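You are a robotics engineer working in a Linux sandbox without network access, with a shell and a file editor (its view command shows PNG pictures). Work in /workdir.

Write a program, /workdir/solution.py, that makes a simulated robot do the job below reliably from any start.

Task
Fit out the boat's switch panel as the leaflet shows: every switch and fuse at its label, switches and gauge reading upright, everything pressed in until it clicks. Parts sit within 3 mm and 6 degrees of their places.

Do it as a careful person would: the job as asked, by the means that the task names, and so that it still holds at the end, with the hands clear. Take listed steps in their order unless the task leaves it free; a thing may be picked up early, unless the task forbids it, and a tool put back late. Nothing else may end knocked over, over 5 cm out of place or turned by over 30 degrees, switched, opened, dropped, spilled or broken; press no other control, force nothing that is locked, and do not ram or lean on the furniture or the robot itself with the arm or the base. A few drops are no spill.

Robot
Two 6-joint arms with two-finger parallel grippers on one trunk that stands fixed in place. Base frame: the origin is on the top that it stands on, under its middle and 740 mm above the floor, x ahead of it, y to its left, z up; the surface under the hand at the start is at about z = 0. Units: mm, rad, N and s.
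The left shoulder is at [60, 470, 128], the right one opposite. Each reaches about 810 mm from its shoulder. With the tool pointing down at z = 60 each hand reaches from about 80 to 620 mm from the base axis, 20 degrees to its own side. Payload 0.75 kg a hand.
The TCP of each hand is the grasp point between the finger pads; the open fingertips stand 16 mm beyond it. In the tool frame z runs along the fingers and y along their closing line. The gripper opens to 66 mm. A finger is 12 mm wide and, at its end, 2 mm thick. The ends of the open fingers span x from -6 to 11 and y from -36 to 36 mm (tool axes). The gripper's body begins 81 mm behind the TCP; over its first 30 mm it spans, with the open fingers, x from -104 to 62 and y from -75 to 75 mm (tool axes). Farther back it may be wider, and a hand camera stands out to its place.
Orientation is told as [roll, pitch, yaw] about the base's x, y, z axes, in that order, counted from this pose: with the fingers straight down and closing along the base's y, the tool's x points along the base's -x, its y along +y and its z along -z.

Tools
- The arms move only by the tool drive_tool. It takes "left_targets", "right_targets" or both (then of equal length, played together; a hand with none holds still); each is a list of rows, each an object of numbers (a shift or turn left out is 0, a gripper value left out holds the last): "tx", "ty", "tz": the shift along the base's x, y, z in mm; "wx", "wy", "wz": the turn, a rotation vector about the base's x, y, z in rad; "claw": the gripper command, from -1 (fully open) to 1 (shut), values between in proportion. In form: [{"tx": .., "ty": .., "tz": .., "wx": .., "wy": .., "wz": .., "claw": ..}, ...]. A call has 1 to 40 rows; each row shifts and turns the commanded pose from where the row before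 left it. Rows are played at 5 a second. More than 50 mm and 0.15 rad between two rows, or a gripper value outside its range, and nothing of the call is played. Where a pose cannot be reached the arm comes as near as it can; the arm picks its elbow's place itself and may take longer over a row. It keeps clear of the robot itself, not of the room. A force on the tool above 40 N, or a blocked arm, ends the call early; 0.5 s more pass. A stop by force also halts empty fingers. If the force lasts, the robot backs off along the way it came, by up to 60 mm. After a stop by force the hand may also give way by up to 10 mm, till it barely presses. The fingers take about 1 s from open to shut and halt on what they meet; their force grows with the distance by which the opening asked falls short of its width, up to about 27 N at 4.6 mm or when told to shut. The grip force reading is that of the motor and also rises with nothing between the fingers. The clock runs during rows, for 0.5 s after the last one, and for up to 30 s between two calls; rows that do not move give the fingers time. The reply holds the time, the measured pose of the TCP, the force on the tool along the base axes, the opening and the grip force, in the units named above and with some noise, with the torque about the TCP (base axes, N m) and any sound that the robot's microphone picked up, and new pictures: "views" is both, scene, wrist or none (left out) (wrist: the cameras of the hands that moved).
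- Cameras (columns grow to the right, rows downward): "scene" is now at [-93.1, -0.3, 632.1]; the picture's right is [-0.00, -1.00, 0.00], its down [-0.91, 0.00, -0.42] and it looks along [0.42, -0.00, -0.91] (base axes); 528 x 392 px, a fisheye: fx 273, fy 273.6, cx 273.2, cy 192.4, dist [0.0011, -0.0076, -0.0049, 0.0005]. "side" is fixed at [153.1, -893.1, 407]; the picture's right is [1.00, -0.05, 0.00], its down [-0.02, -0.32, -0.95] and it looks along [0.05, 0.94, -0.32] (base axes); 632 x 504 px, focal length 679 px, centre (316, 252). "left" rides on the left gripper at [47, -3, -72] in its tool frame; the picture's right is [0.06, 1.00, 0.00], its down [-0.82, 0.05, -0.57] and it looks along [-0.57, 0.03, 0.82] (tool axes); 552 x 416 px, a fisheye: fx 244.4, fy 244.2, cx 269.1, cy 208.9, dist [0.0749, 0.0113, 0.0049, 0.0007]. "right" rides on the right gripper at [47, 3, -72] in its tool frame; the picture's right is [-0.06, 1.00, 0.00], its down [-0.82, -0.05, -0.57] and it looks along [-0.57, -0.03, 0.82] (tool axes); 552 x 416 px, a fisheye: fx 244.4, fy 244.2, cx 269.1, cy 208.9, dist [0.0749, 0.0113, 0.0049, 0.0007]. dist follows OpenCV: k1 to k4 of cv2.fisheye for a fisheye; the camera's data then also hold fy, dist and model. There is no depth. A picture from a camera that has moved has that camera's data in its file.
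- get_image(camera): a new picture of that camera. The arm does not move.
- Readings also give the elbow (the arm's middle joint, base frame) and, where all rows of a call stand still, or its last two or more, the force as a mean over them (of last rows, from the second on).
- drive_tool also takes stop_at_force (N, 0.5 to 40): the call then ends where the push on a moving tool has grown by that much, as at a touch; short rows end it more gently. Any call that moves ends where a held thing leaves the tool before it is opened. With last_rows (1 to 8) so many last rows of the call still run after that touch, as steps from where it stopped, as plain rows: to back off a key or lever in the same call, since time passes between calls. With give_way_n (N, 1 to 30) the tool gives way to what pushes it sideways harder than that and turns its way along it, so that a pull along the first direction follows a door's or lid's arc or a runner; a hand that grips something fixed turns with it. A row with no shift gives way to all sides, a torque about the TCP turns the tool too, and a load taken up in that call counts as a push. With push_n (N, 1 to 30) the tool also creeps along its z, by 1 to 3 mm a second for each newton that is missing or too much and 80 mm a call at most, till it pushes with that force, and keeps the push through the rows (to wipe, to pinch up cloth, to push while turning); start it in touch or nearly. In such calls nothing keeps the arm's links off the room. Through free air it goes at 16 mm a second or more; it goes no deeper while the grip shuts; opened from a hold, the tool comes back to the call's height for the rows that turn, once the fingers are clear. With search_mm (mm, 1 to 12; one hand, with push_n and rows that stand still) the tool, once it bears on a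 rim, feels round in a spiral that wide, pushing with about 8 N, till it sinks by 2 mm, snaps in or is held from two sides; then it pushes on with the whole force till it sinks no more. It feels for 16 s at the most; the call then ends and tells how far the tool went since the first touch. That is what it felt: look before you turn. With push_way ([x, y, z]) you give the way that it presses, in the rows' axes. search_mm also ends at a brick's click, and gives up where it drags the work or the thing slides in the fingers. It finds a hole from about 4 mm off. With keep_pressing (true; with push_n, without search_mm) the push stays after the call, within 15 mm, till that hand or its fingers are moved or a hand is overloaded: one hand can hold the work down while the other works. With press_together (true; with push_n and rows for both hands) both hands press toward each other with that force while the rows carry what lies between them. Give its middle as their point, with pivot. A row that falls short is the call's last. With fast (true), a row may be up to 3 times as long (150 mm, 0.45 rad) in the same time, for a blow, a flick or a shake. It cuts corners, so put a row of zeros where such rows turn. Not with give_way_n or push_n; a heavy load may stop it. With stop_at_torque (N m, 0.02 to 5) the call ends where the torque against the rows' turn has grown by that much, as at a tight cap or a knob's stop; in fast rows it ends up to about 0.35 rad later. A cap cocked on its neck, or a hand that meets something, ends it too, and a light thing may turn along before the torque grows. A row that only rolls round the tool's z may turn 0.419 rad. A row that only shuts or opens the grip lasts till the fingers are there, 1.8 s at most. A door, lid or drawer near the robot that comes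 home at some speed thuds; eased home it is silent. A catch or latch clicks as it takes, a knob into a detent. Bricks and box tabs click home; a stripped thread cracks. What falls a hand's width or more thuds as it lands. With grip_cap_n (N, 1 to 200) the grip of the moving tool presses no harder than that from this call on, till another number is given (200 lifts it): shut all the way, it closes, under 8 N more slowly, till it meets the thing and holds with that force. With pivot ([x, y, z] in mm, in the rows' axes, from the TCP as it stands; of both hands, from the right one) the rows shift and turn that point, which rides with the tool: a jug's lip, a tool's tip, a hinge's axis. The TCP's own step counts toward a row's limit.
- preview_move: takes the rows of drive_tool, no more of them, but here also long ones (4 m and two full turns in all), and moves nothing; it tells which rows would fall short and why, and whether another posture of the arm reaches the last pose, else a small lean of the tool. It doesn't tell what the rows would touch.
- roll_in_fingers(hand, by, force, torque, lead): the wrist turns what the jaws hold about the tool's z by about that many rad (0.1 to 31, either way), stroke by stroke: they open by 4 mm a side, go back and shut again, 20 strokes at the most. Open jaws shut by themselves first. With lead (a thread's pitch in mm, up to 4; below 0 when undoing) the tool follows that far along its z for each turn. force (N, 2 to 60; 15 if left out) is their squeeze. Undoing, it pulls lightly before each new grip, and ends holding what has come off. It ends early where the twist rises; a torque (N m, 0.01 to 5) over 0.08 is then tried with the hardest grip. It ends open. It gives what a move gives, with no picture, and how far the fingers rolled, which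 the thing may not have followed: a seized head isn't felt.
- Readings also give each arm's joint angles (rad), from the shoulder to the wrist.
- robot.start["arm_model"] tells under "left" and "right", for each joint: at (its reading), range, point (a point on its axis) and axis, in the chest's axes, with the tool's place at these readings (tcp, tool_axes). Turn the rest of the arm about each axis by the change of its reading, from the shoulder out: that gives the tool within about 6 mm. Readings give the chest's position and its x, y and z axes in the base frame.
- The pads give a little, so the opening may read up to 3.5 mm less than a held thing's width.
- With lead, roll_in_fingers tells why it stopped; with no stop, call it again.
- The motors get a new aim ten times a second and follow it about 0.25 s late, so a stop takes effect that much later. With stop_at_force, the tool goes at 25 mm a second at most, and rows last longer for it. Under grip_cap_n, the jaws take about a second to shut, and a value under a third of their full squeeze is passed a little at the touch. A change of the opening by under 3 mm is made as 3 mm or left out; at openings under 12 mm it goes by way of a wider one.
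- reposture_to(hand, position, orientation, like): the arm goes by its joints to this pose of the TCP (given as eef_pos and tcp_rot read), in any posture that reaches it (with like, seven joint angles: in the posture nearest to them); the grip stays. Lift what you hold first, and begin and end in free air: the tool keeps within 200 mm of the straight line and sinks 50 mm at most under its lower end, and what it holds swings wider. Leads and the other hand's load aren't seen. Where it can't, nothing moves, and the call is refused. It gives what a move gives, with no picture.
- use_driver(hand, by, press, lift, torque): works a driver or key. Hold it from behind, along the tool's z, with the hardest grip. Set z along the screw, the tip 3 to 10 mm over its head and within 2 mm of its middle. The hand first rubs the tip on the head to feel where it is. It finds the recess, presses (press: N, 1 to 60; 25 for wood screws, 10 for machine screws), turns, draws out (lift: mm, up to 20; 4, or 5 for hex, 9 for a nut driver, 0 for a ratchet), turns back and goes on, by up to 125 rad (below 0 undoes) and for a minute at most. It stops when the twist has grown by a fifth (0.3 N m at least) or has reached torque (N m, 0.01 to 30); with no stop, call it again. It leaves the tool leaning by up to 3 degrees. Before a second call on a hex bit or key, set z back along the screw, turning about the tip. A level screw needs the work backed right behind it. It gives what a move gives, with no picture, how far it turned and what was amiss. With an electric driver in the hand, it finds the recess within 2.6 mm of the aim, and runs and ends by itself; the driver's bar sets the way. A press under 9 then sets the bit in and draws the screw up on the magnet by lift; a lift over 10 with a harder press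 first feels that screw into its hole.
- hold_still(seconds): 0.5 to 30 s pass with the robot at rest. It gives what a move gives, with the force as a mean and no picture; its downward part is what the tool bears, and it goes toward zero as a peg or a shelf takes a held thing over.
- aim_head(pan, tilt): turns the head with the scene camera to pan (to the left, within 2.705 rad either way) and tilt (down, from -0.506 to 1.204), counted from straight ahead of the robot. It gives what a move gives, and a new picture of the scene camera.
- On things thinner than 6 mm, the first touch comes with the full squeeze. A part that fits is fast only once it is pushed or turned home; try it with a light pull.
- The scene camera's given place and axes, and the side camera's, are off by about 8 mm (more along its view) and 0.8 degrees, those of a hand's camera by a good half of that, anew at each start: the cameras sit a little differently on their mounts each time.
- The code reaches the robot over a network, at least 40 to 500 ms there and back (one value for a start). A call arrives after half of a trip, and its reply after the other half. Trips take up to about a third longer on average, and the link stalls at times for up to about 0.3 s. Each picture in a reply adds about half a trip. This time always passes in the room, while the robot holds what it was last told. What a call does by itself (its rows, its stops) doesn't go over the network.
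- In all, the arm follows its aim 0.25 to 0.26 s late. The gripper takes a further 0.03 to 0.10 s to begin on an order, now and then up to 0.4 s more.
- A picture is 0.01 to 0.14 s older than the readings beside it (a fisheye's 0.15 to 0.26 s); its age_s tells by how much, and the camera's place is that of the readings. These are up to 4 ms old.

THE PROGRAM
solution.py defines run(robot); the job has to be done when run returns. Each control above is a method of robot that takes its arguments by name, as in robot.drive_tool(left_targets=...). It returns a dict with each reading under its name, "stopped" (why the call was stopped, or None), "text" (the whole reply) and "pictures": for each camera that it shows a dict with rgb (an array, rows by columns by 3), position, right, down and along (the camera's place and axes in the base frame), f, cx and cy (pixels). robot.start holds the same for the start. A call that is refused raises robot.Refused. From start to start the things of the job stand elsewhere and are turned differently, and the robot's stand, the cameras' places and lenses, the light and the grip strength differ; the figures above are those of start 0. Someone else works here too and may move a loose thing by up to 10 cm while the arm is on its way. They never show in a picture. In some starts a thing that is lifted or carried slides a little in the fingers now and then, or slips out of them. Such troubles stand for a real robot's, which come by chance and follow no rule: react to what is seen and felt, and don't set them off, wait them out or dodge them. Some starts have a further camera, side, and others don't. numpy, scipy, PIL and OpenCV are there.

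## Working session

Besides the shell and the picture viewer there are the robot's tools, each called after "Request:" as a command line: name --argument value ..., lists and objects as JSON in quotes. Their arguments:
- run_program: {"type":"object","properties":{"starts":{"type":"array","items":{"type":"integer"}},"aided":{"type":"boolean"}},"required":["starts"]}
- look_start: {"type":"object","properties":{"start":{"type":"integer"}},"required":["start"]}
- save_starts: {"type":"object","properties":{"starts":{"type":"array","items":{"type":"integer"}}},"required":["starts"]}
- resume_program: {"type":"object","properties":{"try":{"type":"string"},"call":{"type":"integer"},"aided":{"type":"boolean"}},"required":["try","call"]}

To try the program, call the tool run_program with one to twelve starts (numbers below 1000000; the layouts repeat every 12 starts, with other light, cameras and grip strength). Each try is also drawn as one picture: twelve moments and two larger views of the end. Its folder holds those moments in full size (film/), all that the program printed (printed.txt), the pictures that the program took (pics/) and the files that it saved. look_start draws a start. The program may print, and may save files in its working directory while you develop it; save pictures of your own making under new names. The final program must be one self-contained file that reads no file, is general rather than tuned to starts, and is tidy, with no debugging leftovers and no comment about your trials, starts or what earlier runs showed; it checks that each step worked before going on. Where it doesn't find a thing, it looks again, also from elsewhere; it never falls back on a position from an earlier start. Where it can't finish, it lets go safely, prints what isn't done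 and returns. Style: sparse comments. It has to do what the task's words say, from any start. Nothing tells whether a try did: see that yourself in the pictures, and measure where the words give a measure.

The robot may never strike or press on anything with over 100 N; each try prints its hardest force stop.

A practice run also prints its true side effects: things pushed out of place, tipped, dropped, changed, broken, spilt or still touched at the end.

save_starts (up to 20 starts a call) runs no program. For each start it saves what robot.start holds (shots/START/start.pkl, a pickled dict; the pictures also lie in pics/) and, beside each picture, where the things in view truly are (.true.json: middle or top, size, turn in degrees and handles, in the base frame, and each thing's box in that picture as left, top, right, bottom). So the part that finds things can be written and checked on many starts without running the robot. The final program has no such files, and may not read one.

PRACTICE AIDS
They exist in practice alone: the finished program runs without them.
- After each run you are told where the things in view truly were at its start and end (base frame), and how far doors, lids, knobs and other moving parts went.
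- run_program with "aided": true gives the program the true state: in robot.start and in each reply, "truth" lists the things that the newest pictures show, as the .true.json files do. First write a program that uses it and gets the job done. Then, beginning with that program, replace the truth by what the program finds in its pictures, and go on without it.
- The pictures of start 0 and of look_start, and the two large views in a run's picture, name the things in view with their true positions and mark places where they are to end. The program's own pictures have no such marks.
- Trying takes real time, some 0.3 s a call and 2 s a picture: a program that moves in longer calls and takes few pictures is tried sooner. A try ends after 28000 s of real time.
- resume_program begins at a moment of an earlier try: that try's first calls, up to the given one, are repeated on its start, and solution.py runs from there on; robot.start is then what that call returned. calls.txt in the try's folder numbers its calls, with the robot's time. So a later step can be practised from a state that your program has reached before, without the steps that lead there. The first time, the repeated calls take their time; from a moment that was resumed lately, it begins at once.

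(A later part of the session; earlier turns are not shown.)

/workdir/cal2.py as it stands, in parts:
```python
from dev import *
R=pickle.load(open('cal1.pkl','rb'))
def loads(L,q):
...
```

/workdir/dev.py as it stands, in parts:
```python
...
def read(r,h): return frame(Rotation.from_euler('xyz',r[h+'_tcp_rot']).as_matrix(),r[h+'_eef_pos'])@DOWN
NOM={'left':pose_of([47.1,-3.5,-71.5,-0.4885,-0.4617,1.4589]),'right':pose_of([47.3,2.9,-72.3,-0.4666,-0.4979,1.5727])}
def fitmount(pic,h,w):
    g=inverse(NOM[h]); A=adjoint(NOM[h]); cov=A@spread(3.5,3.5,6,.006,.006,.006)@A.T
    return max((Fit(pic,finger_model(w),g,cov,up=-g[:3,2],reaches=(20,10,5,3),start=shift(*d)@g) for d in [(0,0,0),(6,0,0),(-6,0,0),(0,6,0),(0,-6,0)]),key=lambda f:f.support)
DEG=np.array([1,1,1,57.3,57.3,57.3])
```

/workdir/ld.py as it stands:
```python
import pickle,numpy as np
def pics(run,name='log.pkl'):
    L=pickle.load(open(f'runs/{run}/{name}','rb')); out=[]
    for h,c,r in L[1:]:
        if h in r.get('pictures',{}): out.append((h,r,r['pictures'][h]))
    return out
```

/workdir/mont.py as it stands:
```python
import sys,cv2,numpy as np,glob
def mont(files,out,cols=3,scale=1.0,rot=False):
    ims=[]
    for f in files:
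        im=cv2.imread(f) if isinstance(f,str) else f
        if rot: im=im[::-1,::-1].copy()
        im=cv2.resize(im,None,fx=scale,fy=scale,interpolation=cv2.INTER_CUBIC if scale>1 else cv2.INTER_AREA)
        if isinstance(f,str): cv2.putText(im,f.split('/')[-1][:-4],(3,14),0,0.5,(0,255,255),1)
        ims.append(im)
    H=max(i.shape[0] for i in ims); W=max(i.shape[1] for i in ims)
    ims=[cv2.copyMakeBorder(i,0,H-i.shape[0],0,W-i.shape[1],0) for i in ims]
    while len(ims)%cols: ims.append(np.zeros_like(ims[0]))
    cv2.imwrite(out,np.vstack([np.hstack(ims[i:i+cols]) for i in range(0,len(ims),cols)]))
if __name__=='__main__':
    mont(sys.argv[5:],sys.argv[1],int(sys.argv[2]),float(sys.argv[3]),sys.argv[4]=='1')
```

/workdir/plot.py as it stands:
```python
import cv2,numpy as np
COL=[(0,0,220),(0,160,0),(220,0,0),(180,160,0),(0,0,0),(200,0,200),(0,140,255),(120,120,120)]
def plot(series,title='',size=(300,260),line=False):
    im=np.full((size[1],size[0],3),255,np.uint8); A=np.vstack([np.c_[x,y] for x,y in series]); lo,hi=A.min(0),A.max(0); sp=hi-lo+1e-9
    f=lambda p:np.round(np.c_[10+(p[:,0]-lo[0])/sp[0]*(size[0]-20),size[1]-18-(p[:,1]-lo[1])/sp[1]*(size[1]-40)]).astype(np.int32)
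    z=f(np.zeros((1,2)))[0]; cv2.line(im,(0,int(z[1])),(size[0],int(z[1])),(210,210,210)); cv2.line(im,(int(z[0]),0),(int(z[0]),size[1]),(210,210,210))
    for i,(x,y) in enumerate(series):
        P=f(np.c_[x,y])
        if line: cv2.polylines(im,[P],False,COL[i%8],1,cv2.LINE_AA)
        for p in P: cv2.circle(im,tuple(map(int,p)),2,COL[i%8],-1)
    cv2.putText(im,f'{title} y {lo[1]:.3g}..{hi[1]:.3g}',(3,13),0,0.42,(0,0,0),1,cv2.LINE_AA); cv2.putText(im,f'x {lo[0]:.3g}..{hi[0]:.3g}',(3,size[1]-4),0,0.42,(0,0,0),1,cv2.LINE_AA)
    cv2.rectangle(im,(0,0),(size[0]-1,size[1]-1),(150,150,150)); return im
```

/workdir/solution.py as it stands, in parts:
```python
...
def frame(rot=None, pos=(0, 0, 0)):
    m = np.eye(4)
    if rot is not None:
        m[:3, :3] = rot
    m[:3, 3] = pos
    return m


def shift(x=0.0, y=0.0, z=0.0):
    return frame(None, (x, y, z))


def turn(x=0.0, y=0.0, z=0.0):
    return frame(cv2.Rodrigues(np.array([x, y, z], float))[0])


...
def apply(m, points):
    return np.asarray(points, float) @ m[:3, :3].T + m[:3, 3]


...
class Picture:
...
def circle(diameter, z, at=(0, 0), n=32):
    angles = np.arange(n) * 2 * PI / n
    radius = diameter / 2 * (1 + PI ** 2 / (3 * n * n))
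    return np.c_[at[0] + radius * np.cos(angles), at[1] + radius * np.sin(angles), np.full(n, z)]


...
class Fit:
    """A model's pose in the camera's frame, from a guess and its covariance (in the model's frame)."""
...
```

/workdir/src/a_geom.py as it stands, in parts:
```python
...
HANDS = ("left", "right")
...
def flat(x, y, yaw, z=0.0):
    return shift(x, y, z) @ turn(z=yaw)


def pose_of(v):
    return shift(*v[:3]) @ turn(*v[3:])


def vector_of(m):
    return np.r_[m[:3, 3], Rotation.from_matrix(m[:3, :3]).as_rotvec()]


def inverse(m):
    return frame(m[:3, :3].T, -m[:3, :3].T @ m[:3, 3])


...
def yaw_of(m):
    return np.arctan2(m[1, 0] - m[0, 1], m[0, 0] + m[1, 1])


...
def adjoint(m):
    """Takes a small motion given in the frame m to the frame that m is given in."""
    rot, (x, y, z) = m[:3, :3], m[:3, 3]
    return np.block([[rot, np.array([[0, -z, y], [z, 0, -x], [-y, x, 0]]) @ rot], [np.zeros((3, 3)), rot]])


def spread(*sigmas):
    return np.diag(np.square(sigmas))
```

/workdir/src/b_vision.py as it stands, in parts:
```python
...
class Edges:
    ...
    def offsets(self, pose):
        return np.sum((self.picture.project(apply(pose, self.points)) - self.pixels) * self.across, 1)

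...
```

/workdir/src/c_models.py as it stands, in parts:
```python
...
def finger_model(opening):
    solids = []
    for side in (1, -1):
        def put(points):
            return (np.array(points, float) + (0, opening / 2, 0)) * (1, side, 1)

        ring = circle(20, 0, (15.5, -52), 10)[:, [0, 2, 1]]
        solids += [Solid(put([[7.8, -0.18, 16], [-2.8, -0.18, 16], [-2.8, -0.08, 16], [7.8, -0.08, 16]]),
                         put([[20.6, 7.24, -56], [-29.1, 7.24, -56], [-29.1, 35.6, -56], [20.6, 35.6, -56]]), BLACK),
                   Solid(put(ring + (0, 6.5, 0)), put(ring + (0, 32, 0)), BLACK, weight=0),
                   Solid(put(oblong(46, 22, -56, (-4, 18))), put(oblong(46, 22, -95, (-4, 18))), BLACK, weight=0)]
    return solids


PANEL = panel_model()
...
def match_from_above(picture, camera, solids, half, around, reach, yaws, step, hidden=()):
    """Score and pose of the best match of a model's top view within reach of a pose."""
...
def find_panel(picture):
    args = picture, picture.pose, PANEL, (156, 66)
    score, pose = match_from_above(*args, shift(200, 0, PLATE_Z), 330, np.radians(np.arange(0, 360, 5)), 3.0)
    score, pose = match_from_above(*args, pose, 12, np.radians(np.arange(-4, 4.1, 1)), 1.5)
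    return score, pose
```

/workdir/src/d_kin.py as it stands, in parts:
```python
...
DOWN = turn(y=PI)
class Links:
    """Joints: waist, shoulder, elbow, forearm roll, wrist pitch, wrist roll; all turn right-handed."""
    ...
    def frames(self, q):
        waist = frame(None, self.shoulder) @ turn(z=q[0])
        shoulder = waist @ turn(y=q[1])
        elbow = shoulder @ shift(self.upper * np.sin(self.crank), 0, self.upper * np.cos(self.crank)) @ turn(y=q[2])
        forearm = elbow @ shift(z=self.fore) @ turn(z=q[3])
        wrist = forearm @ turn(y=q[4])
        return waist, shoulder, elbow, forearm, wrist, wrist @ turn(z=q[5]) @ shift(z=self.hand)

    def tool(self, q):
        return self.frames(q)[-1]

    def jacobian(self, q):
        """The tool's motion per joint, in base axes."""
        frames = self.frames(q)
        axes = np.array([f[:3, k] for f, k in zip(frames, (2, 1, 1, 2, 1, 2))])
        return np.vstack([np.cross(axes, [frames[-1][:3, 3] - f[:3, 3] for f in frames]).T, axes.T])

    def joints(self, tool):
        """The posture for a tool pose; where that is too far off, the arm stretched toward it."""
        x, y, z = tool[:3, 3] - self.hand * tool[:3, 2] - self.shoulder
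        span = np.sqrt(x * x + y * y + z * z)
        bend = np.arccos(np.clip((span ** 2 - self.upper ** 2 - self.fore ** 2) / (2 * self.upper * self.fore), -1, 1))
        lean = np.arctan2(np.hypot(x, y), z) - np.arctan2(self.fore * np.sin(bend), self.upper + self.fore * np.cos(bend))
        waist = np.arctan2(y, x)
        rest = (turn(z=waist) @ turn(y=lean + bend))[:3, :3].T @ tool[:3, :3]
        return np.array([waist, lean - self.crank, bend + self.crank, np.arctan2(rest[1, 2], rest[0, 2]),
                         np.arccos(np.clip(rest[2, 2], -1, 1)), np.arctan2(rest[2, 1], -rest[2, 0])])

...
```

```bash
cd /workdir; cat > k2.py <<'E'
from dev import *
from plot import plot
st,log=pickle.load(open(sorted(glob.glob('runs/*_start0/log.pkl'))[-1],'rb')); h='right'; L=Links(st,h); ims=[]
for k in (0,1):
    A=[(L.joints(c),L.joints(read(r,h)),r) for kk,c,r in log if kk==k]; C=np.array([a[0] for a in A]); Q=np.array([a[1] for a in A]); 
    ims+=[plot([((C-C[0])[:,j]*1e3,(Q-C[0])[:,j]*1e3)],f'q{j}',line=True) for j in range(6)]
    print('lag up',(C-Q)[-1]*1e3,'down',(C-Q)[30]*1e3)
    print('creep',[(L.joints(read(r,h))-Q[-1])*1e3 for kk,c,r in log if kk==k+10])
    F=np.array([np.r_[a[2][h+'_mean force'],a[2][h+'_torque']] for a in A])
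    ims+=[plot([((C-C[0])[:,j]*1e3,F[:,j])],f'F{j}',line=True) for j in range(6)]
mont(ims,'v/a.png',6)
for kk,c,r in log:
    if kk==20: print(c[:3,3],np.array(r[h+'_eef_pos']),(L.joints(c)-L.joints(read(r,h)))*1e3,np.array(r.get(h+'_mean force',r[h+'_ft_force'])))
E
python k2.py
```

```text
lag up [ 0.47 -0.01 -3.3   1.64  5.38 -1.04] down [ -1.54 -18.37 -18.03  -1.68  -1.77  -3.29]
creep [array([ 0.33,  1.85, -0.03,  0.45,  2.19, -1.81]), array([ 2.47,  2.56,  0.16, -1.04,  3.5 ,  0.82]), array([ 2.64,  1.94,  1.55, -1.  ,  2.73,  0.95])]
lag up [ 9.76 -6.45  1.03 -3.92  2.74 10.9 ] down [  6.74 -35.44  -5.6   -8.97   6.58   8.05]
creep [array([-0.24,  1.07,  0.9 , -0.09,  0.08, -1.23]), array([ 0.08,  0.3 ,  3.99, -0.05, -2.25, -1.02]), array([ 0.43,  1.41,  3.71,  0.02, -2.1 , -0.67])]
[ 330.  -440.    33.5] [ 329.5 -439.6   33.6] [ 1.83 -2.24  3.1  -6.27 -7.39  3.92] [1.26 0.77 5.54]
[ 330. -440.   32.] [ 329.9 -439.8   32.5] [ 2.72 -2.3   4.97 -6.28 -9.2   4.83] [1.39 0.8  6.03]
[ 330.  -440.    30.5] [ 330.1 -439.8   31.1] [ 2.8  -2.59  5.8  -6.31 -9.73  4.96] [1.16 0.22 5.94]
[ 330. -440.   29.] [ 329.1 -439.8   28.1] [ 2.48 -4.18  1.03 -6.52 -4.37  4.84] [1.35 0.03 5.62]
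[ 330.  -440.    27.5] [ 329.2 -440.    26.8] [ 3.17 -3.31  0.88 -6.4  -4.1   5.48] [1.82 0.53 5.69]
[ 330. -440.   26.] [ 328.9 -440.1   25.3] [ 3.5  -3.01  0.5  -6.58 -5.02  5.94] [1.71 0.15 5.57]
[ 330.  -440.    24.5] [ 329.  -440.1   24.9] [ 3.46  0.2   1.54 -6.45 -8.28  5.83] [1.44 0.15 5.36]
[ 330. -440.   23.] [ 329.4 -440.1   23.7] [ 3.62 -0.11  3.32 -6.47 -9.74  6.02] [1.69 0.3  5.75]
[ 330.  -440.    21.5] [ 329.  -440.3   21.6] [ 3.3   0.55 -0.24 -4.87 -4.95  4.65] [1.77 0.12 5.5 ]
[ 330. -440.   20.] [ 328.9 -440.3   19.7] [ 3.42 -1.39  0.33 -5.19 -5.58  5.02] [0.86 0.37 5.6 ]
[ 330.  -440.    18.5] [ 329.  -440.2   18.2] [ 3.25 -2.82  2.14 -5.52 -7.95  5.09] [ 1.67 -0.07  5.52]
[ 330. -440.   17.] [ 329.3 -439.9   16.9] [ 2.12 -2.07  2.15 -5.26 -6.71  3.8 ] [ 1.82 -0.09  5.75]
[ 330.  -440.    15.5] [ 329.5 -440.    16.2] [  2.56  -0.36   3.74  -5.27 -10.01   4.26] [0.7  0.   9.13]
[ 330. -440.   14.] [ 329.5 -440.    16.1] [  2.56   3.56   5.33  -5.27 -15.52   4.26] [-2.61 -0.11 17.08]
[ 330.  -440.    12.5] [ 329.5 -440.    16. ] [  2.56   7.51   6.89  -5.27 -21.03   4.27] [-3.88 -0.53 22.25]
[ 330. -440.   11.] [ 329.4 -440.    16. ] [  2.28  13.71   6.06  -4.83 -23.42   3.68] [-3.38  0.14 30.28]
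[ 330.  -440.     9.5] [ 329.4 -440.    15.9] [  2.28  17.72   7.56  -4.83 -28.93   3.68] [-4.72 -0.07 35.03]
[ 329.3 -440.7   15.9] [ 329.3 -440.7   15.9] [0. 0. 0. 0. 0. 0.] [-6.78  0.21 38.92]
```

View /workdir/v/a.png

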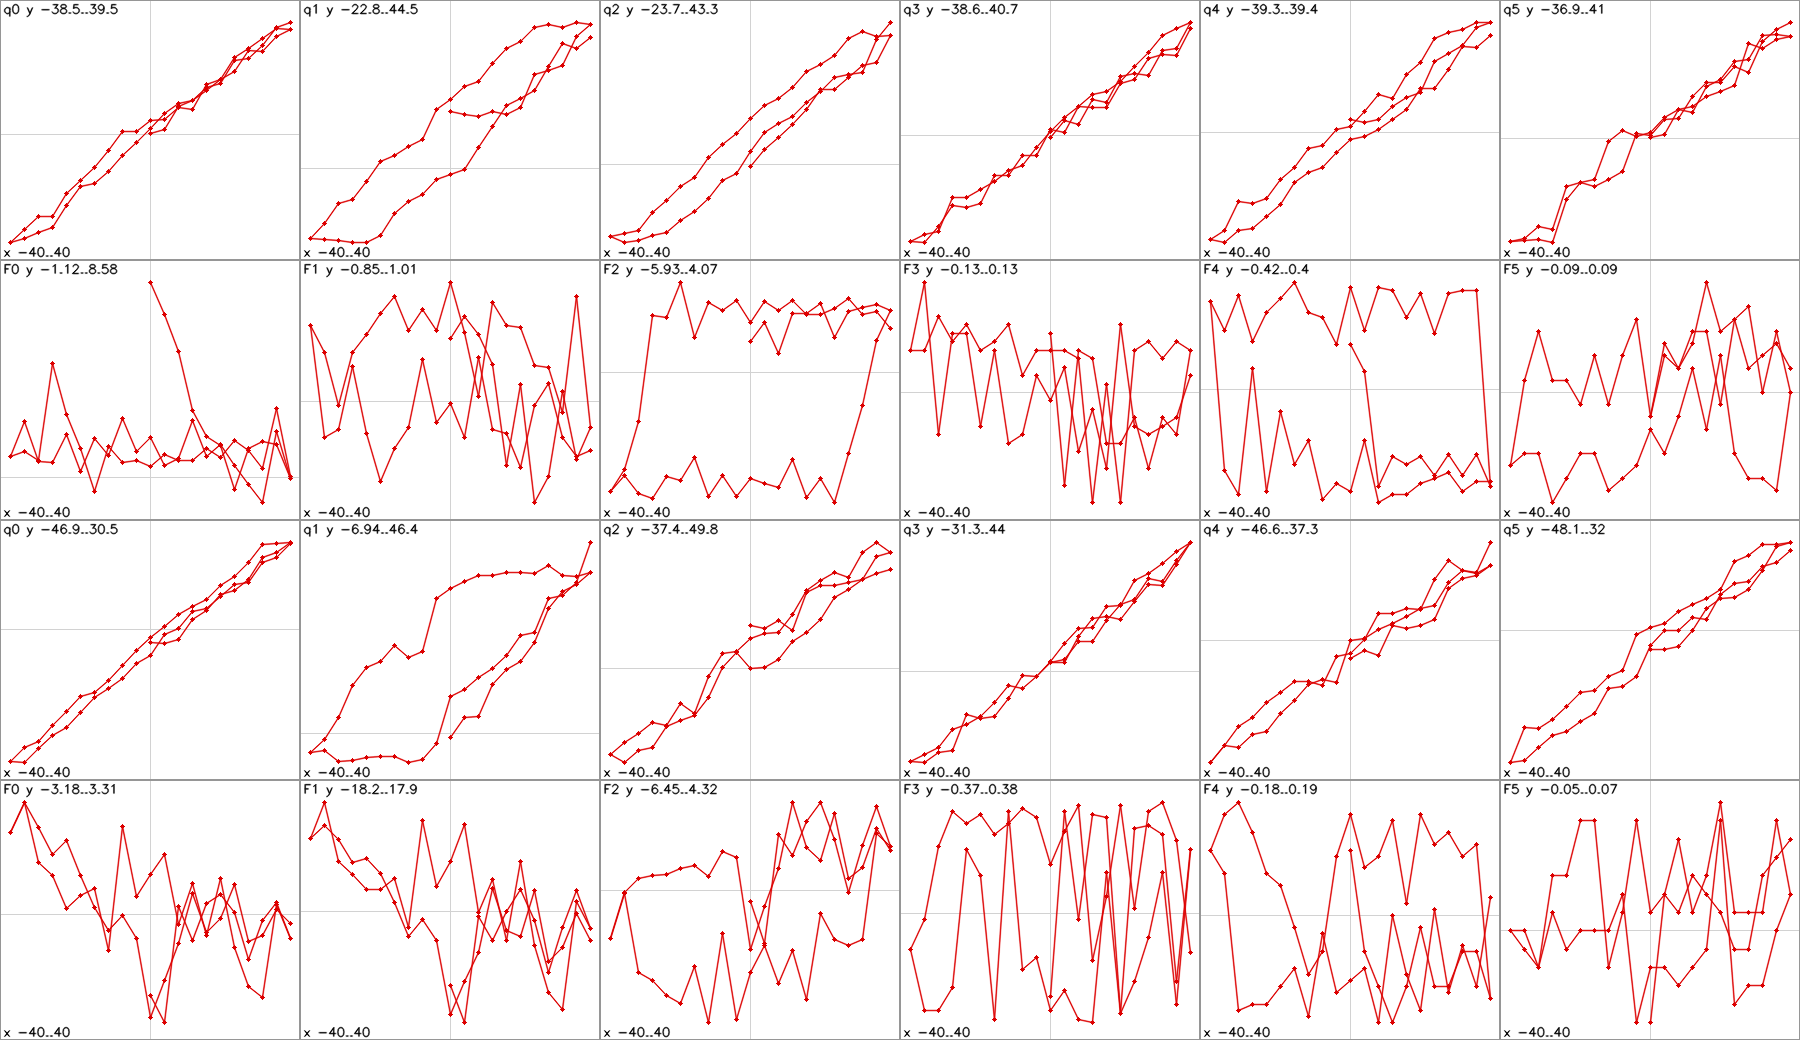

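```bash
cd /workdir; export OMP_NUM_THREADS=1; cat > k3.py <<'E'
from dev import *
from plot import plot
ims=[]
for s in (0,1,3):
    log=pickle.load(open(f'runs/007_start{s}/log.pkl','rb')); st=log[0][0]
    for hand in HANDS:
        E=np.array([np.r_[read(r,h)[:3,3]-c[:3,3],1000*Rotation.from_matrix(read(r,h)[:3,:3]@c[:3,:3].T).as_rotvec(),c[:3,3]] for h,c,r in log[1:] if h==hand])
        n=np.arange(len(E))
        ims+=[plot([(n,E[:,j]) for j in range(3)],'pos',line=True),plot([(n,E[:,j]) for j in range(3,6)],'rot',line=True),plot([(E[:,7],E[:,j]) for j in range(3)],'pos vs y')]
mont(ims,'v/a.png',6)
E
python k3.py
```

```text
(no output)
```

View /workdir/v/a.png

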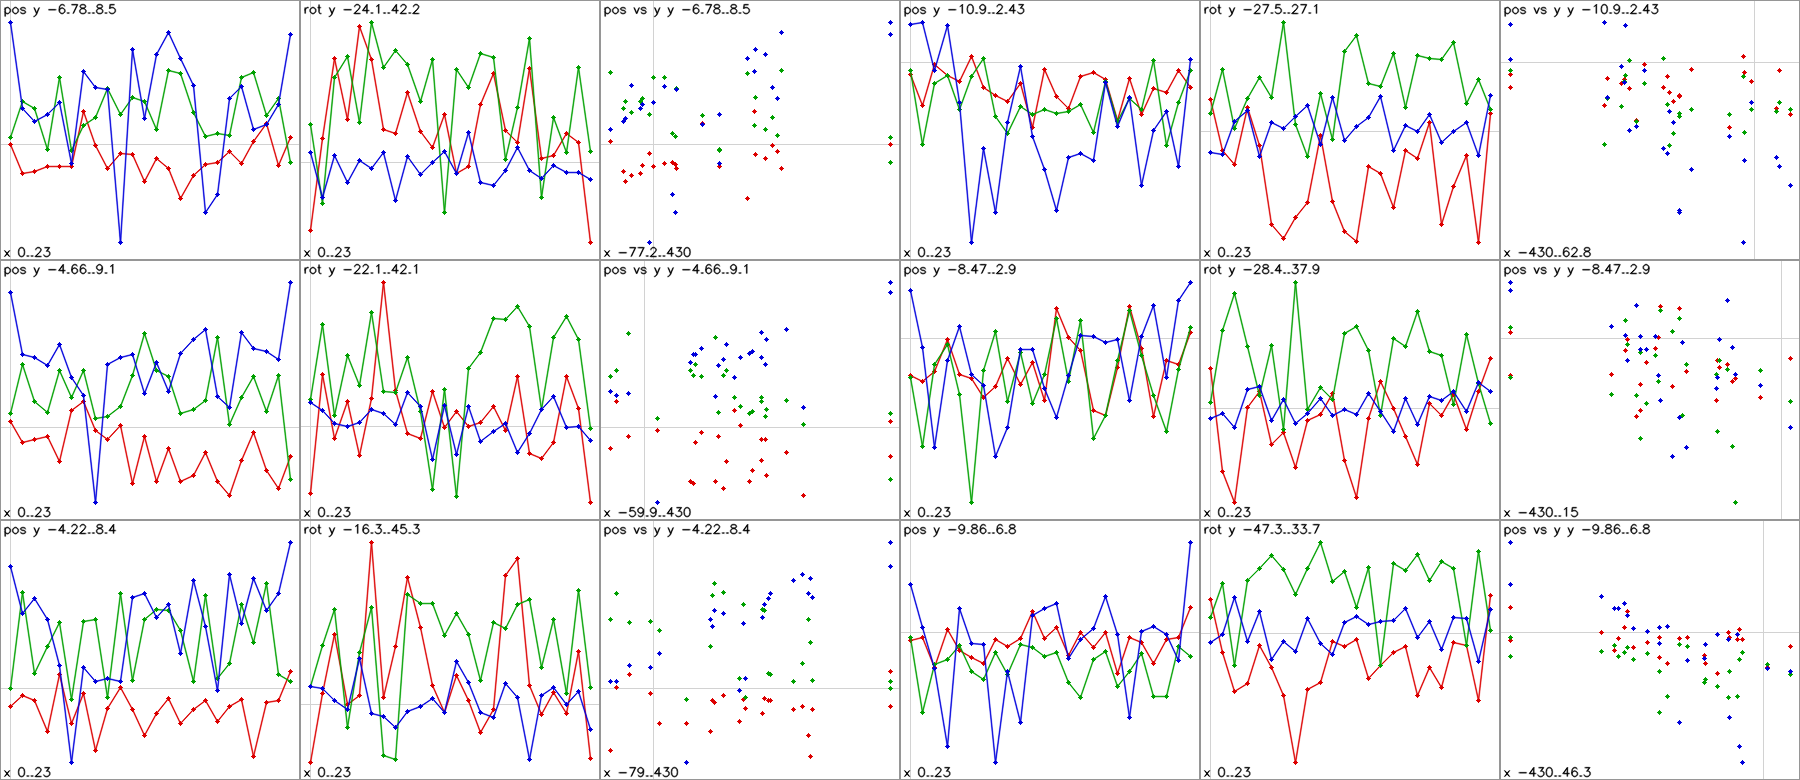

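```bash
cd /workdir; export OMP_NUM_THREADS=1; cat > cal4.py <<'E'
from dev import *
R=pickle.load(open('cal1.pkl','rb'))
# global: scale, z, shared mount bias (6); per start: panel(3), per arm offsets(6)+mount(6)
def twists(L,q):
    F=L.frames(q); ax=np.array([f[:3,k] for f,k in zip(F,(2,1,1,2,1,2))]); return np.vstack([np.cross([f[:3,3] for f in F],ax).T,ax.T])
def solve(scale_sd=0.02,z_sd=5,infl=4.0,z0=48):
    n=8+27*len(R); x=np.zeros(n); sd=np.r_[scale_sd,z_sd,3,3,3,.01,.01,.01,np.tile(np.r_[20,20,.05,np.tile(np.r_[[.04]*6,.3,.3,.5,.002,.002,.002],2)],len(R))]
    for it in range(6):
        H=np.diag(1/sd**2); g=-x/sd**2; E=[]; chi=[]
        for i,(st,P0,out) in enumerate(R):
            b=8+27*i; P=flat(P0[0,3]+x[b],P0[1,3]+x[b+1],yaw_of(P0)+x[b+2],z0+x[1]); L={h:Links(st,h) for h in HANDS}
            for o in out:
                if o['q']<0.68 or o['sup']<120: continue
                a=b+3+12*HANDS.index(o['h']); q=L[o['h']].joints(o['read'])+x[a:a+6]; T=L[o['h']].tool(q)@pose_of(x[2:8]+x[a+6:a+12]); C=T@o['mount']
                obs=o['pose'].copy(); obs[:3,3]*=1+x[0]; r=vector_of(inverse(P)@C@obs); A=adjoint(inverse(P)); J=np.zeros((6,n))
                J[:,a:a+6]=A@twists(L[o['h']],q); J[:,a+6:a+12]=J[:,2:8]=A@adjoint(T); J[:3,b:b+2]=-P[:2,:3].T; J[5,b+2]=-1; J[2,1]=-1; J[:3,0]=obs[:3,:3].T@o['pose'][:3,3]
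                B=A@adjoint(T); W=np.linalg.inv(infl*np.linalg.inv(o['info'])+B@spread(.1,.1,.1,.001,.001,.001)@B.T); c=r@W@r; w=1/(1+c/20) if it>1 else 1
                H+=w*J.T@W@J; g-=w*J.T@W@r; chi.append(c); E.append(np.linalg.solve(B,r))
        x+=np.linalg.solve(H,g)
    s=np.sqrt(np.diag(np.linalg.inv(H)))
    print('scale %.4f(%.4f) z %.2f(%.2f)'%(x[0],s[0],z0+x[1],s[1]),'bias',x[2:8]*DEG,'chi',np.median(chi).round(1),'rms tool',np.sqrt(np.mean(np.square(E),0))*DEG)
    X=x[8:].reshape(-1,27)[:,3:].reshape(-1,12); return x,X
x,X=solve(); print(X[:,:6]*57.3); print(X[:,6:]*DEG)
solve(infl=1); solve(scale_sd=1e-5); solve(z_sd=1e-3)
E
python cal4.py
```

```text
scale 0.0008(0.0003) z 48.17(0.23) bias [ 1.29  0.1  -0.11  0.04 -0.13 -0.39] chi 4.4 rms tool [0.68 0.58 0.99 0.25 0.25 0.1 ]
[[-0.47  0.21 -0.08  1.81  0.34 -0.03]
 [ 0.77  0.32 -0.2  -1.42 -0.36 -4.76]
 [-0.85  0.42 -0.12  2.78  0.3   0.33]
 [ 1.43  0.52 -0.33 -3.58 -0.01  0.06]
 [-1.5   0.1  -0.05  3.19 -2.64  0.53]
 [-0.92 -0.11 -0.15  1.44 -0.01 -0.73]
 [ 1.3  -0.44  0.22 -2.21  0.28  0.62]
 [ 1.55  0.23  0.5  -3.15 -3.12  0.22]
 [-0.43 -0.25  0.42  0.52 -0.36 -1.67]
 [-0.99 -0.28  0.19  1.99  1.75 -0.79]]
[[-0.14  0.01  0.32  0.14 -0.04 -0.  ]
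 [-0.08  0.12 -0.4  -0.13  0.12 -0.01]
 [-0.27 -0.07  0.13  0.03  0.16  0.  ]
 [-0.21  0.13 -0.35 -0.05  0.2  -0.  ]
 [ 0.07  0.    0.38  0.06  0.08  0.  ]
 [ 0.15  0.02  0.24 -0.11 -0.03 -0.  ]
 [ 0.07 -0.1  -0.09  0.16 -0.1   0.  ]
 [-0.11 -0.12  0.1  -0.14 -0.18  0.  ]
 [ 0.36  0.   -0.35  0.14 -0.08 -0.  ]
 [ 0.18  0.01  0.01 -0.09 -0.15 -0.  ]]
scale 0.0010(0.0002) z 48.49(0.19) bias [ 1.31  0.1  -0.33  0.05 -0.16 -0.39] chi 10.2 rms tool [0.65 0.54 0.97 0.23 0.23 0.09]
scale 0.0000(0.0000) z 48.29(0.23) bias [ 1.25  0.1  -0.1   0.04 -0.14 -0.39] chi 4.3 rms tool [0.7  0.58 1.   0.25 0.25 0.1 ]
scale 0.0009(0.0003) z 48.00(0.00) bias [ 1.3   0.1  -0.07  0.04 -0.13 -0.39] chi 4.3 rms tool [0.68 0.58 1.   0.25 0.25 0.1 ]
```

```bash
cd /workdir; python - <<'E'
s=open('src/c_models.py').read()
s=s.replace("[[7.8, -0.18, 16], [-2.8, -0.18, 16], [-2.8, -0.08, 16], [7.8, -0.08, 16]]","[[9.05, -0.18, 16], [-1.55, -0.18, 16], [-1.55, -0.08, 16], [9.05, -0.08, 16]]")
s=s.replace("[[20.6, 7.24, -56], [-29.1, 7.24, -56], [-29.1, 35.6, -56], [20.6, 35.6, -56]]","[[22, 7.24, -56], [-27.7, 7.24, -56], [-27.7, 35.6, -56], [22, 35.6, -56]]")
s=s.replace("circle(20, 0, (15.5, -52), 10)","circle(20, 0, (17, -52), 10)").replace("(-4, 18)","(-3, 18)")
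open('src/c_models.py','w').write(s)
s=open('src/d_kin.py').read()
a=s.index("    def jacobian"); b=s.index("    def joints")
s=s[:a]+'''    def jacobian(self, q, at):
        """Per joint, the motion in base axes of a point that rides with the tool."""
        frames = self.frames(q)
        axes = np.array([f[:3, k] for f, k in zip(frames, (2, 1, 1, 2, 1, 2))])
        return np.vstack([np.cross(axes, [at - f[:3, 3] for f in frames]).T, axes.T])

'''+s[b:]
open('src/d_kin.py','w').write(s)
s=open('dev.py').read()
a=s.index("NOM="); b=s.index("def fitmount")
s=s[:a]+"NOM=MOUNTS\n"+s[b:]
open('dev.py','w').write(s)
E
cat > src/e_arm.py <<'E'

# ---------------------------------------------------------------- moving an arm

MOUNTS = {"left": pose_of([48.5, -3.4, -71.5, -0.4885, -0.4617, 1.4589]),
          "right": pose_of([48.7, 3.0, -72.3, -0.4666, -0.4979, 1.5727])}


class Arm:
    """Poses are where the tool truly is: the joints' readings plus their calibrated offsets."""

    def __init__(self, robot, hand):
        self.robot, self.hand = robot, hand
        self.links = Links(robot.start, hand)
        self.offsets, self.mount = np.zeros(6), MOUNTS[hand]
        self.note(robot.start)
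        self.aim = self.reading
        self.lags = np.array([[-2, -25, -14, -2, -2, -2], [2, -2, 0, 2, 5, 2]]) * 1e-3  # moving down, up

    def note(self, reply):
        rot = Rotation.from_euler("xyz", reply[self.hand + "_tcp_rot"]).as_matrix()
        self.reading = frame(rot, reply[self.hand + "_eef_pos"]) @ DOWN
        self.angles = self.links.joints(self.reading)
        self.opening = reply[self.hand + "_grip_width"]
        self.force = np.array(reply.get(self.hand + "_mean force", reply[self.hand + "_ft_force"]))
        self.reply = reply

    @property
    def pose(self):
        return self.links.tool(self.angles + self.offsets)

    @property
    def camera(self):
        return self.pose @ self.mount

    def fingers(self):
        return finger_model(self.opening), inverse(self.mount)

    def drive(self, aims=(), opening=None, rest=1, look=False, **options):
        """Plays commanded poses as rows. Returns the picture if one is asked for."""
        rows = []
        for aim in aims:
            move = np.r_[aim[:3, 3] - self.aim[:3, 3], vector_of(aim @ inverse(self.aim))[3:]]
            n = 1 + int(max(np.linalg.norm(move[:3]) / 48, np.linalg.norm(move[3:]) / 0.145))
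            rows += [dict(zip(("tx", "ty", "tz", "wx", "wy", "wz"), (move / n).tolist()))] * n
            self.aim = aim
        rows += [{}] * rest
        if opening is not None:
            rows = [dict(row, claw=float(np.clip(1 - opening / 33, -1, 1))) for row in rows]
        while rows:
            part, rows = rows[:40], rows[40:]
            self.note(self.robot.drive_tool(**{self.hand + "_targets": part}, **options,
                                            views="wrist" if look and not rows else "none"))
            if self.reply["stopped"]:
                self.aim = self.reading
                break
        if look:
            return Picture(self.reply["pictures"][self.hand]) if self.hand in self.reply["pictures"] else self.look()

    def look(self):
        return self.drive(look=True)

    def follow(self, poses, **options):
        """Moves through true poses, each joint led by the lag that friction gives it."""
        last, lag, aims = self.angles, self.links.joints(self.aim) - self.angles, []
        for pose in poses:
            q = self.links.joints(pose) - self.offsets
            share = np.clip(np.abs(q - last) / 0.002, 0, 1)
            lag = lag + share * (np.where(q > last, self.lags[1], self.lags[0]) - lag)
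            aims.append(self.links.tool(q + lag))
            last = q
        return self.drive(aims, **options)

    def line(self, goal, step=25.0, angle=0.1):
        start, n = self.pose, 0
        move = np.r_[goal[:3, 3] - start[:3, 3], vector_of(goal @ inverse(start))[3:]]
        n = 1 + int(max(np.linalg.norm(move[:3]) / step, np.linalg.norm(move[3:]) / angle))
        return [frame((turn(*move[3:] * s) @ start)[:3, :3], start[:3, 3] + move[:3] * s) for s in np.arange(1, n + 1) / n]

    def miss(self, goal):
        """How far the fingertips and the tool's axes are from a pose, in mm."""
        off = vector_of(inverse(goal @ shift(z=25)) @ self.pose @ shift(z=25))
        return np.linalg.norm(off * (1, 1, 0.5, 35, 35, 35))

    def settle(self, goal, within=0.6, tries=8, **options):
        """Closes in on a nearby pose, learning the joints' lags on the way."""
        wanted = self.links.joints(goal) - self.offsets
        for _ in range(tries):
            if self.miss(goal) < within:
                return True
            error = wanted - self.angles
            side, moving = (error > 0).astype(int), np.abs(error) > 0.0006
            joint = np.arange(6)
            lag = np.where(moving, self.lags[side, joint], self.lags.mean(0))
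            self.drive([self.links.tool(wanted + lag)], **options)
            if self.reply["stopped"]:
                return False
            left = (wanted - self.angles) * moving
            self.lags[side, joint] += 0.8 * left
            self.lags[1 - side, joint] += 0.8 * left * (0.5, 0.15, 0.15, 0.5, 0.4, 0.5)
            self.lags = np.sort(self.lags, 0)
        return self.miss(goal) < within


class Calibration:
    """The panel's place, the joints' offsets and the cameras' mounts that best explain the views of the panel."""

    def __init__(self, arms, panel):
        self.arms, self.guess, self.panel, self.views = arms, panel, panel, []
        self.mounts = [arm.mount for arm in arms]
        each = [0.025, 0.008, 0.008, 0.05, 0.04, 0.05, 0.3, 0.2, 0.4, 0.002, 0.0025, 0.001]
        self.prior = np.linalg.inv(spread(12, 12, 0.15, 0.0005, 0.0005, 0.025, *each * len(arms)))
        self.state, self.covariance = np.zeros(len(self.prior)), np.linalg.inv(self.prior)

    def slopes(self, arm, angles):
        """The camera's pose, and how each unknown moves it against the panel."""
        k, into = 6 + 12 * self.arms.index(arm), adjoint(inverse(self.panel))
        tool = arm.links.tool(angles + arm.offsets)
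        slopes = np.zeros((6, len(self.state)))
        slopes[:, :6] = -np.eye(6)
        slopes[:, k:k + 6] = into @ arm.links.jacobian(angles + arm.offsets, np.zeros(3))
        slopes[:, k + 6:k + 12] = into @ adjoint(tool)
        return tool @ arm.mount, slopes

    def doubt(self, arm):
        slopes = self.slopes(arm, arm.angles)[1]
        return slopes @ self.covariance @ slopes.T

    def add(self, arm, fit):
        to_tool = adjoint(inverse(fit.pose) @ inverse(arm.mount))
        noise = 3 * np.linalg.inv(fit.information + 1e-6 * np.eye(6))
        noise += to_tool @ spread(0.2, 0.2, 0.2, 0.001, 0.001, 0.001) @ to_tool.T
        self.views.append((arm, arm.angles, fit.pose, np.linalg.inv(noise)))
        for step in range(3):
            normal, pull = self.prior.copy(), -self.prior @ self.state
            for viewer, angles, seen, weight in self.views:
                camera, slopes = self.slopes(viewer, angles)
                error = vector_of(inverse(self.panel) @ camera @ seen)
                if step:
                    weight = weight / (1 + error @ weight @ error / 25)
                normal += slopes.T @ weight @ slopes
                pull -= slopes.T @ weight @ error
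            self.covariance = np.linalg.inv(normal)
            self.state += self.covariance @ pull
            self.panel = self.guess @ pose_of(self.state[:6])
            for each, mount, own in zip(self.arms, self.mounts, self.state[6:].reshape(-1, 12)):
                each.offsets, each.mount = own[:6].copy(), pose_of(own[6:]) @ mount
E
cat > exlib.py <<'E'
import pickle
np.set_printoptions(precision=2,suppress=True,linewidth=200)
DEG=np.array([1,1,1,57.3,57.3,57.3])
def fitmount(pic,h,w):
    g=inverse(MOUNTS[h]); A=adjoint(MOUNTS[h]); cov=A@spread(3.5,3.5,6,.006,.006,.006)@A.T
    return max((Fit(pic,finger_model(w),g,cov,up=-g[:3,2],reaches=(20,10,5,3),start=shift(*d)@g) for d in [(0,0,0),(6,0,0),(-6,0,0),(0,6,0),(0,-6,0)]),key=lambda f:f.support)
def jpath(a,T):
    q0,q1=a.links.joints(a.pose),a.links.joints(T); n=int(max(np.linalg.norm(T[:3,3]-a.pose[:3,3])/28,np.abs(q1-q0).max()/0.09))+2; out=[]
    for s in np.linspace(0,1,n+1)[1:]:
        N=a.links.tool(q0+(q1-q0)*s); N[2,3]=max(N[2,3],a.pose[2,3]*(1-s)+s*T[2,3]); out.append(N)
    return out
def go(a,T,**kw):
    p=a.follow(jpath(a,T),rest=2,**kw)
    if a.reply['stopped'] or 'out of reach' in a.reply['text']: print('!!',a.reply['text'][-200:])
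    return p
def seepanel(cal,a,pic,others=()):
    o=[a.fingers(),*others]; D=cal.doubt(a); G=cal.panel
    if np.sqrt(np.trace(D[:3,:3]))>3: sc,G=match_from_above(pic,a.camera,PANEL,(156,66),G,40,np.radians(np.arange(-9,9.1,1.5)),2.0,o); f=Fit(pic,PANEL,inverse(a.camera)@G,spread(8,8,8,.05,.05,.03),o,reaches=(14,8,4,3))
    else: f=Fit(pic,PANEL,inverse(a.camera)@G,4*D+spread(.5,.5,.5,.003,.003,.003),o,reaches=(6,3))
    e=vector_of(inverse(cal.panel)@a.camera@f.pose)*DEG
    if f.quality>0.62 and f.support>80: cal.add(a,f)
    print('panel q %.2f sup %d'%(f.quality,f.support),e,'sd',np.sqrt(np.diag(D))*DEG); return f
def setup(robot,hands=HANDS):
    arms=[Arm(robot,h) for h in HANDS]
    for a,s in zip(arms,(1,-1)):
        a.home=flat(250,s*430,-s*0.3,200)@DOWN; pic=go(a,a.home,look=True); a.mount=inverse(fitmount(pic,a.hand,a.opening).pose)
    r=robot.aim_head(pan=0,tilt=1.2); sc,P=find_panel(Picture(r['pictures']['scene'])); cal=Calibration(arms,P); cal.truth={t['name']:t for t in r.get('truth',[])}
    for a,s in zip(arms,(1,-1)):
        if a.hand not in hands: continue
        for dx,dy,z,yaw,rx,ry in ((0,190,140,-1.57,0,-.3),(-50,110,115,-.4,.15,-.2),(30,80,115,-2.4,-.15,0),(-20,20,120,0,0,.1),(0,90,110,-1.5,0,.1)):
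            T=flat(P[0,3]+dx,P[1,3]+s*dy,s*yaw,z)@turn(x=rx,y=ry)@DOWN
            seepanel(cal,a,go(a,T,look=True))
        print(a.offsets*57.3); go(a,a.home)
    return arms,cal
E
cat > ex3.py <<'E'
def run(robot):
    arms,cal=setup(robot); L,Rr=arms; log=[]
    P=cal.panel
    for a,p in ((L,(-113,10)),(L,(55,10)),(Rr,(107,29)),(Rr,(-70,-32))):
        for z in (110,100):
            T=flat(*apply(P,[*p,0])[:2],-1.57 if a is L else 1.57,z)@DOWN; go(a,T); m=[a.miss(T)]
            for i in range(10): a.settle(T,0,1); m.append(a.miss(T))
            print(np.array(m),(a.lags*1e3).round().tolist())
        E=[]
        for i in range(25): a.drive(); E.append(vector_of(inverse(T)@a.pose)*DEG)
        print(np.array(E).T[[0,1,2,3]].round(1))
        go(a,shift(z=40)@T); go(a,a.home)
E
cat src/[a-e]_*.py exlib.py ex3.py > solution.py
```

```text
(no output)
```

Request:
run_program --starts '[0]'

```text
start 0: the program ran to its end; ended at 322 s after 211 calls; force stops 7, the hardest at 187 N; side effects: none; picture: runs/010_start0/film.png
truly, at the start (base frame, mm): red rocker switch middle [89.0, 114.0, 18.0], turned -53.0 degrees; white rocker switch middle [100.0, 169.0, 18.0], turned -85.0 degrees; blue rocker switch middle [118.0, 238.0, 18.0], turned -56.0 degrees; green rocker switch middle [321.0, 84.0, 18.0], turned -105.0 degrees; yellow rocker switch middle [329.0, 135.0, 18.0], turned -108.0 degrees; orange fuse middle [214.0, -266.0, 17.0], turned -94.0 degrees; purple fuse middle [281.0, -271.0, 17.0], turned -94.0 degrees; red fuse middle [146.0, -262.0, 17.0], turned -94.0 degrees; yellow fuse middle [248.0, -269.0, 17.0], turned -94.0 degrees; blue fuse middle [180.0, -264.0, 17.0], turned -94.0 degrees; volt gauge middle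 [164.0, -344.0, 17.0], turned -104.0 degrees; power outlet middle [223.0, -339.0, 20.0], turned -101.0 degrees; rubber dust cap middle [336.0, -349.0, 12.0], turned -66.0 degrees; switch panel leaflet middle [488.0, -34.0, 133.0], turned -96.0 degrees; fuse stand middle [214.0, -266.0, 7.0], turned -4.0 degrees
truly, at the end (base frame, mm): red rocker switch middle [89.0, 114.0, 18.0], turned -53.0 degrees; white rocker switch middle [69.0, 209.0, 12.0], turned 16.0 degrees; blue rocker switch middle [120.0, 249.0, 18.0], turned -67.0 degrees; green rocker switch middle [321.0, 84.0, 18.0], turned -105.0 degrees; yellow rocker switch middle [329.0, 135.0, 18.0], turned -108.0 degrees; orange fuse middle [214.0, -266.0, 17.0], turned -94.0 degrees; purple fuse middle [281.0, -271.0, 17.0], turned -94.0 degrees; red fuse middle [146.0, -262.0, 17.0], turned -94.0 degrees; yellow fuse middle [248.0, -269.0, 17.0], turned -94.0 degrees; blue fuse middle [180.0, -264.0, 17.0], turned -94.0 degrees; volt gauge middle [164.0, -344.0, 17.0], turned -104.0 degrees; power outlet middle [223.0, -339.0, 20.0], turned -101.0 degrees; rubber dust cap middle [336.0, -349.0, 12.0], turned -66.0 degrees; fuse stand middle [214.0, -266.0, 7.0], turned -4.0 degrees; motor rotor middle [235.0, -840.0, 50.0], turned -80.0 degrees
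5 407.5 407.5 407.5 407.6 407.6 407.6 407.6 407.6 407.6 407.6 407.6 407.6 407.6]
 [-99.1 -99.1 -99.  -99.  -99.  -99.  -99.  -99.  -99.  -99.  -99.  -99.  -99.  -99.  -99.  -99.  -99.  -99.  -99.  -99.  -99.  -99.  -99.  -99.  -99. ]
 [ 80.3  80.3  80.3  80.3  80.3  80.3  80.3  80.3  80.3  80.3  80.3  80.3  80.3  80.3  80.3  80.3  80.3  80.3  80.3  80.3  80.3  80.3  80.3  80.3  80.3]
 [ -5.6  -5.6  -5.6  -5.6  -5.6  -5.6  -5.6  -5.6  -5.6  -5.6  -5.6  -5.6  -5.6  -5.6  -5.6  -5.6  -5.6  -5.6  -5.6  -5.6  -5.6  -5.6  -5.6  -5.6  -5.6]]
!! out the tool's z of: [0.0, -0.698]
chest position: [0.0, -0.1, 128.1]
chest axes: [[1.0, 0.0, 0.0], [0.0, 1.0, 0.0], [0.0, 0.0, 1.0]]
head pan, tilt: [0.0, 1.201]
stops so far: 7, the hardest at 187 N
!! out the tool's z of: [0.0, -0.698]
chest position: [0.0, -0.1, 128.1]
chest axes: [[1.0, 0.0, 0.0], [0.0, 1.0, 0.0], [0.0, 0.0, 1.0]]
head pan, tilt: [0.0, 1.201]
stops so far: 7, the hardest at 187 N
[2.75 2.31 1.01 0.73 0.69 2.17 1.25 0.5  0.61 0.59 0.28] [[3.0, -18.0, -9.0, -11.0, -7.0, 9.0], [11.0, 9.0, 5.0, -2.0, -1.0, 14.0]]
[1.4  0.72 1.26 1.57 1.02 0.81 2.31 1.12 2.69 0.55 0.35] [[4.0, -10.0, -12.0, -13.0, -3.0, 9.0], [10.0, 13.0, 0.0, -6.0, 1.0, 15.0]]
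[[-0.1  0.   0.1  0.1  0.2  0.2  0.3  0.4  0.4  0.5  0.5  0.6  0.6  1.   1.   1.   1.   1.1  1.1  1.1  1.1  1.1  1.1  1.2  1.2]
 [-0.1 -0.1  0.   0.   0.1  0.1  0.2  0.2  0.3  0.3  0.4  0.4  0.5  0.5  0.6  0.6  0.6  0.7  0.7  0.7  0.8  0.8  0.8  0.8  0.9]
 [ 0.1  0.1  0.1 -0.1 -0.1 -0.1 -0.1 -0.2 -0.2 -0.2 -0.2 -0.3 -0.3 -0.2 -0.3 -0.3 -0.3 -0.4 -0.4 -0.4 -0.5 -0.5 -0.5 -0.6 -0.6]
 [ 0.   0.   0.   0.   0.   0.   0.   0.   0.   0.   0.   0.   0.   0.   0.   0.   0.   0.   0.   0.   0.   0.   0.   0.   0. ]]
[5.58 2.93 1.37 1.38 2.57 2.26 1.69 1.09 1.08 0.9  1.1 ] [[2.0, -22.0, -17.0, -7.0, 7.0, 1.0], [7.0, 8.0, -11.0, -4.0, 9.0, 9.0]]
[1.05 0.98 1.13 3.08 0.57 2.23 1.08 0.78 0.61 0.97 0.77] [[4.0, -23.0, -17.0, -6.0, 7.0, 4.0], [7.0, 6.0, -14.0, -6.0, 9.0, 9.0]]
[[-0.5 -0.6 -0.6 -0.5 -0.5 -0.4 -0.4 -0.3 -0.3 -0.3 -0.3 -0.4 -0.4 -0.4 -0.3 -0.3 -0.5 -0.5 -0.5 -0.5 -0.5 -0.5 -0.5 -0.6 -0.6]
 [ 0.3  0.3  0.4  0.4  0.4  0.4  0.5  0.5  0.5  0.4  0.5  0.5  0.5  0.5  0.6  0.6  0.6  0.7  0.7  0.7  0.7  0.7  0.7  0.7  0.8]
 [-0.7 -0.8 -0.9 -0.8 -0.8 -0.8 -0.8 -0.8 -0.8 -0.9 -0.9 -0.9 -1.  -1.  -1.3 -1.3 -1.3 -1.4 -1.4 -1.4 -1.5 -1.5 -1.5 -1.6 -1.6]
 [-0.1 -0.1 -0.1 -0.1 -0.1 -0.1 -0.1 -0.1 -0.1 -0.1 -0.1 -0.1 -0.1 -0.1 -0.1 -0.1 -0.  -0.  -0.  -0.  -0.  -0.  -0.  -0.  -0. ]]
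```

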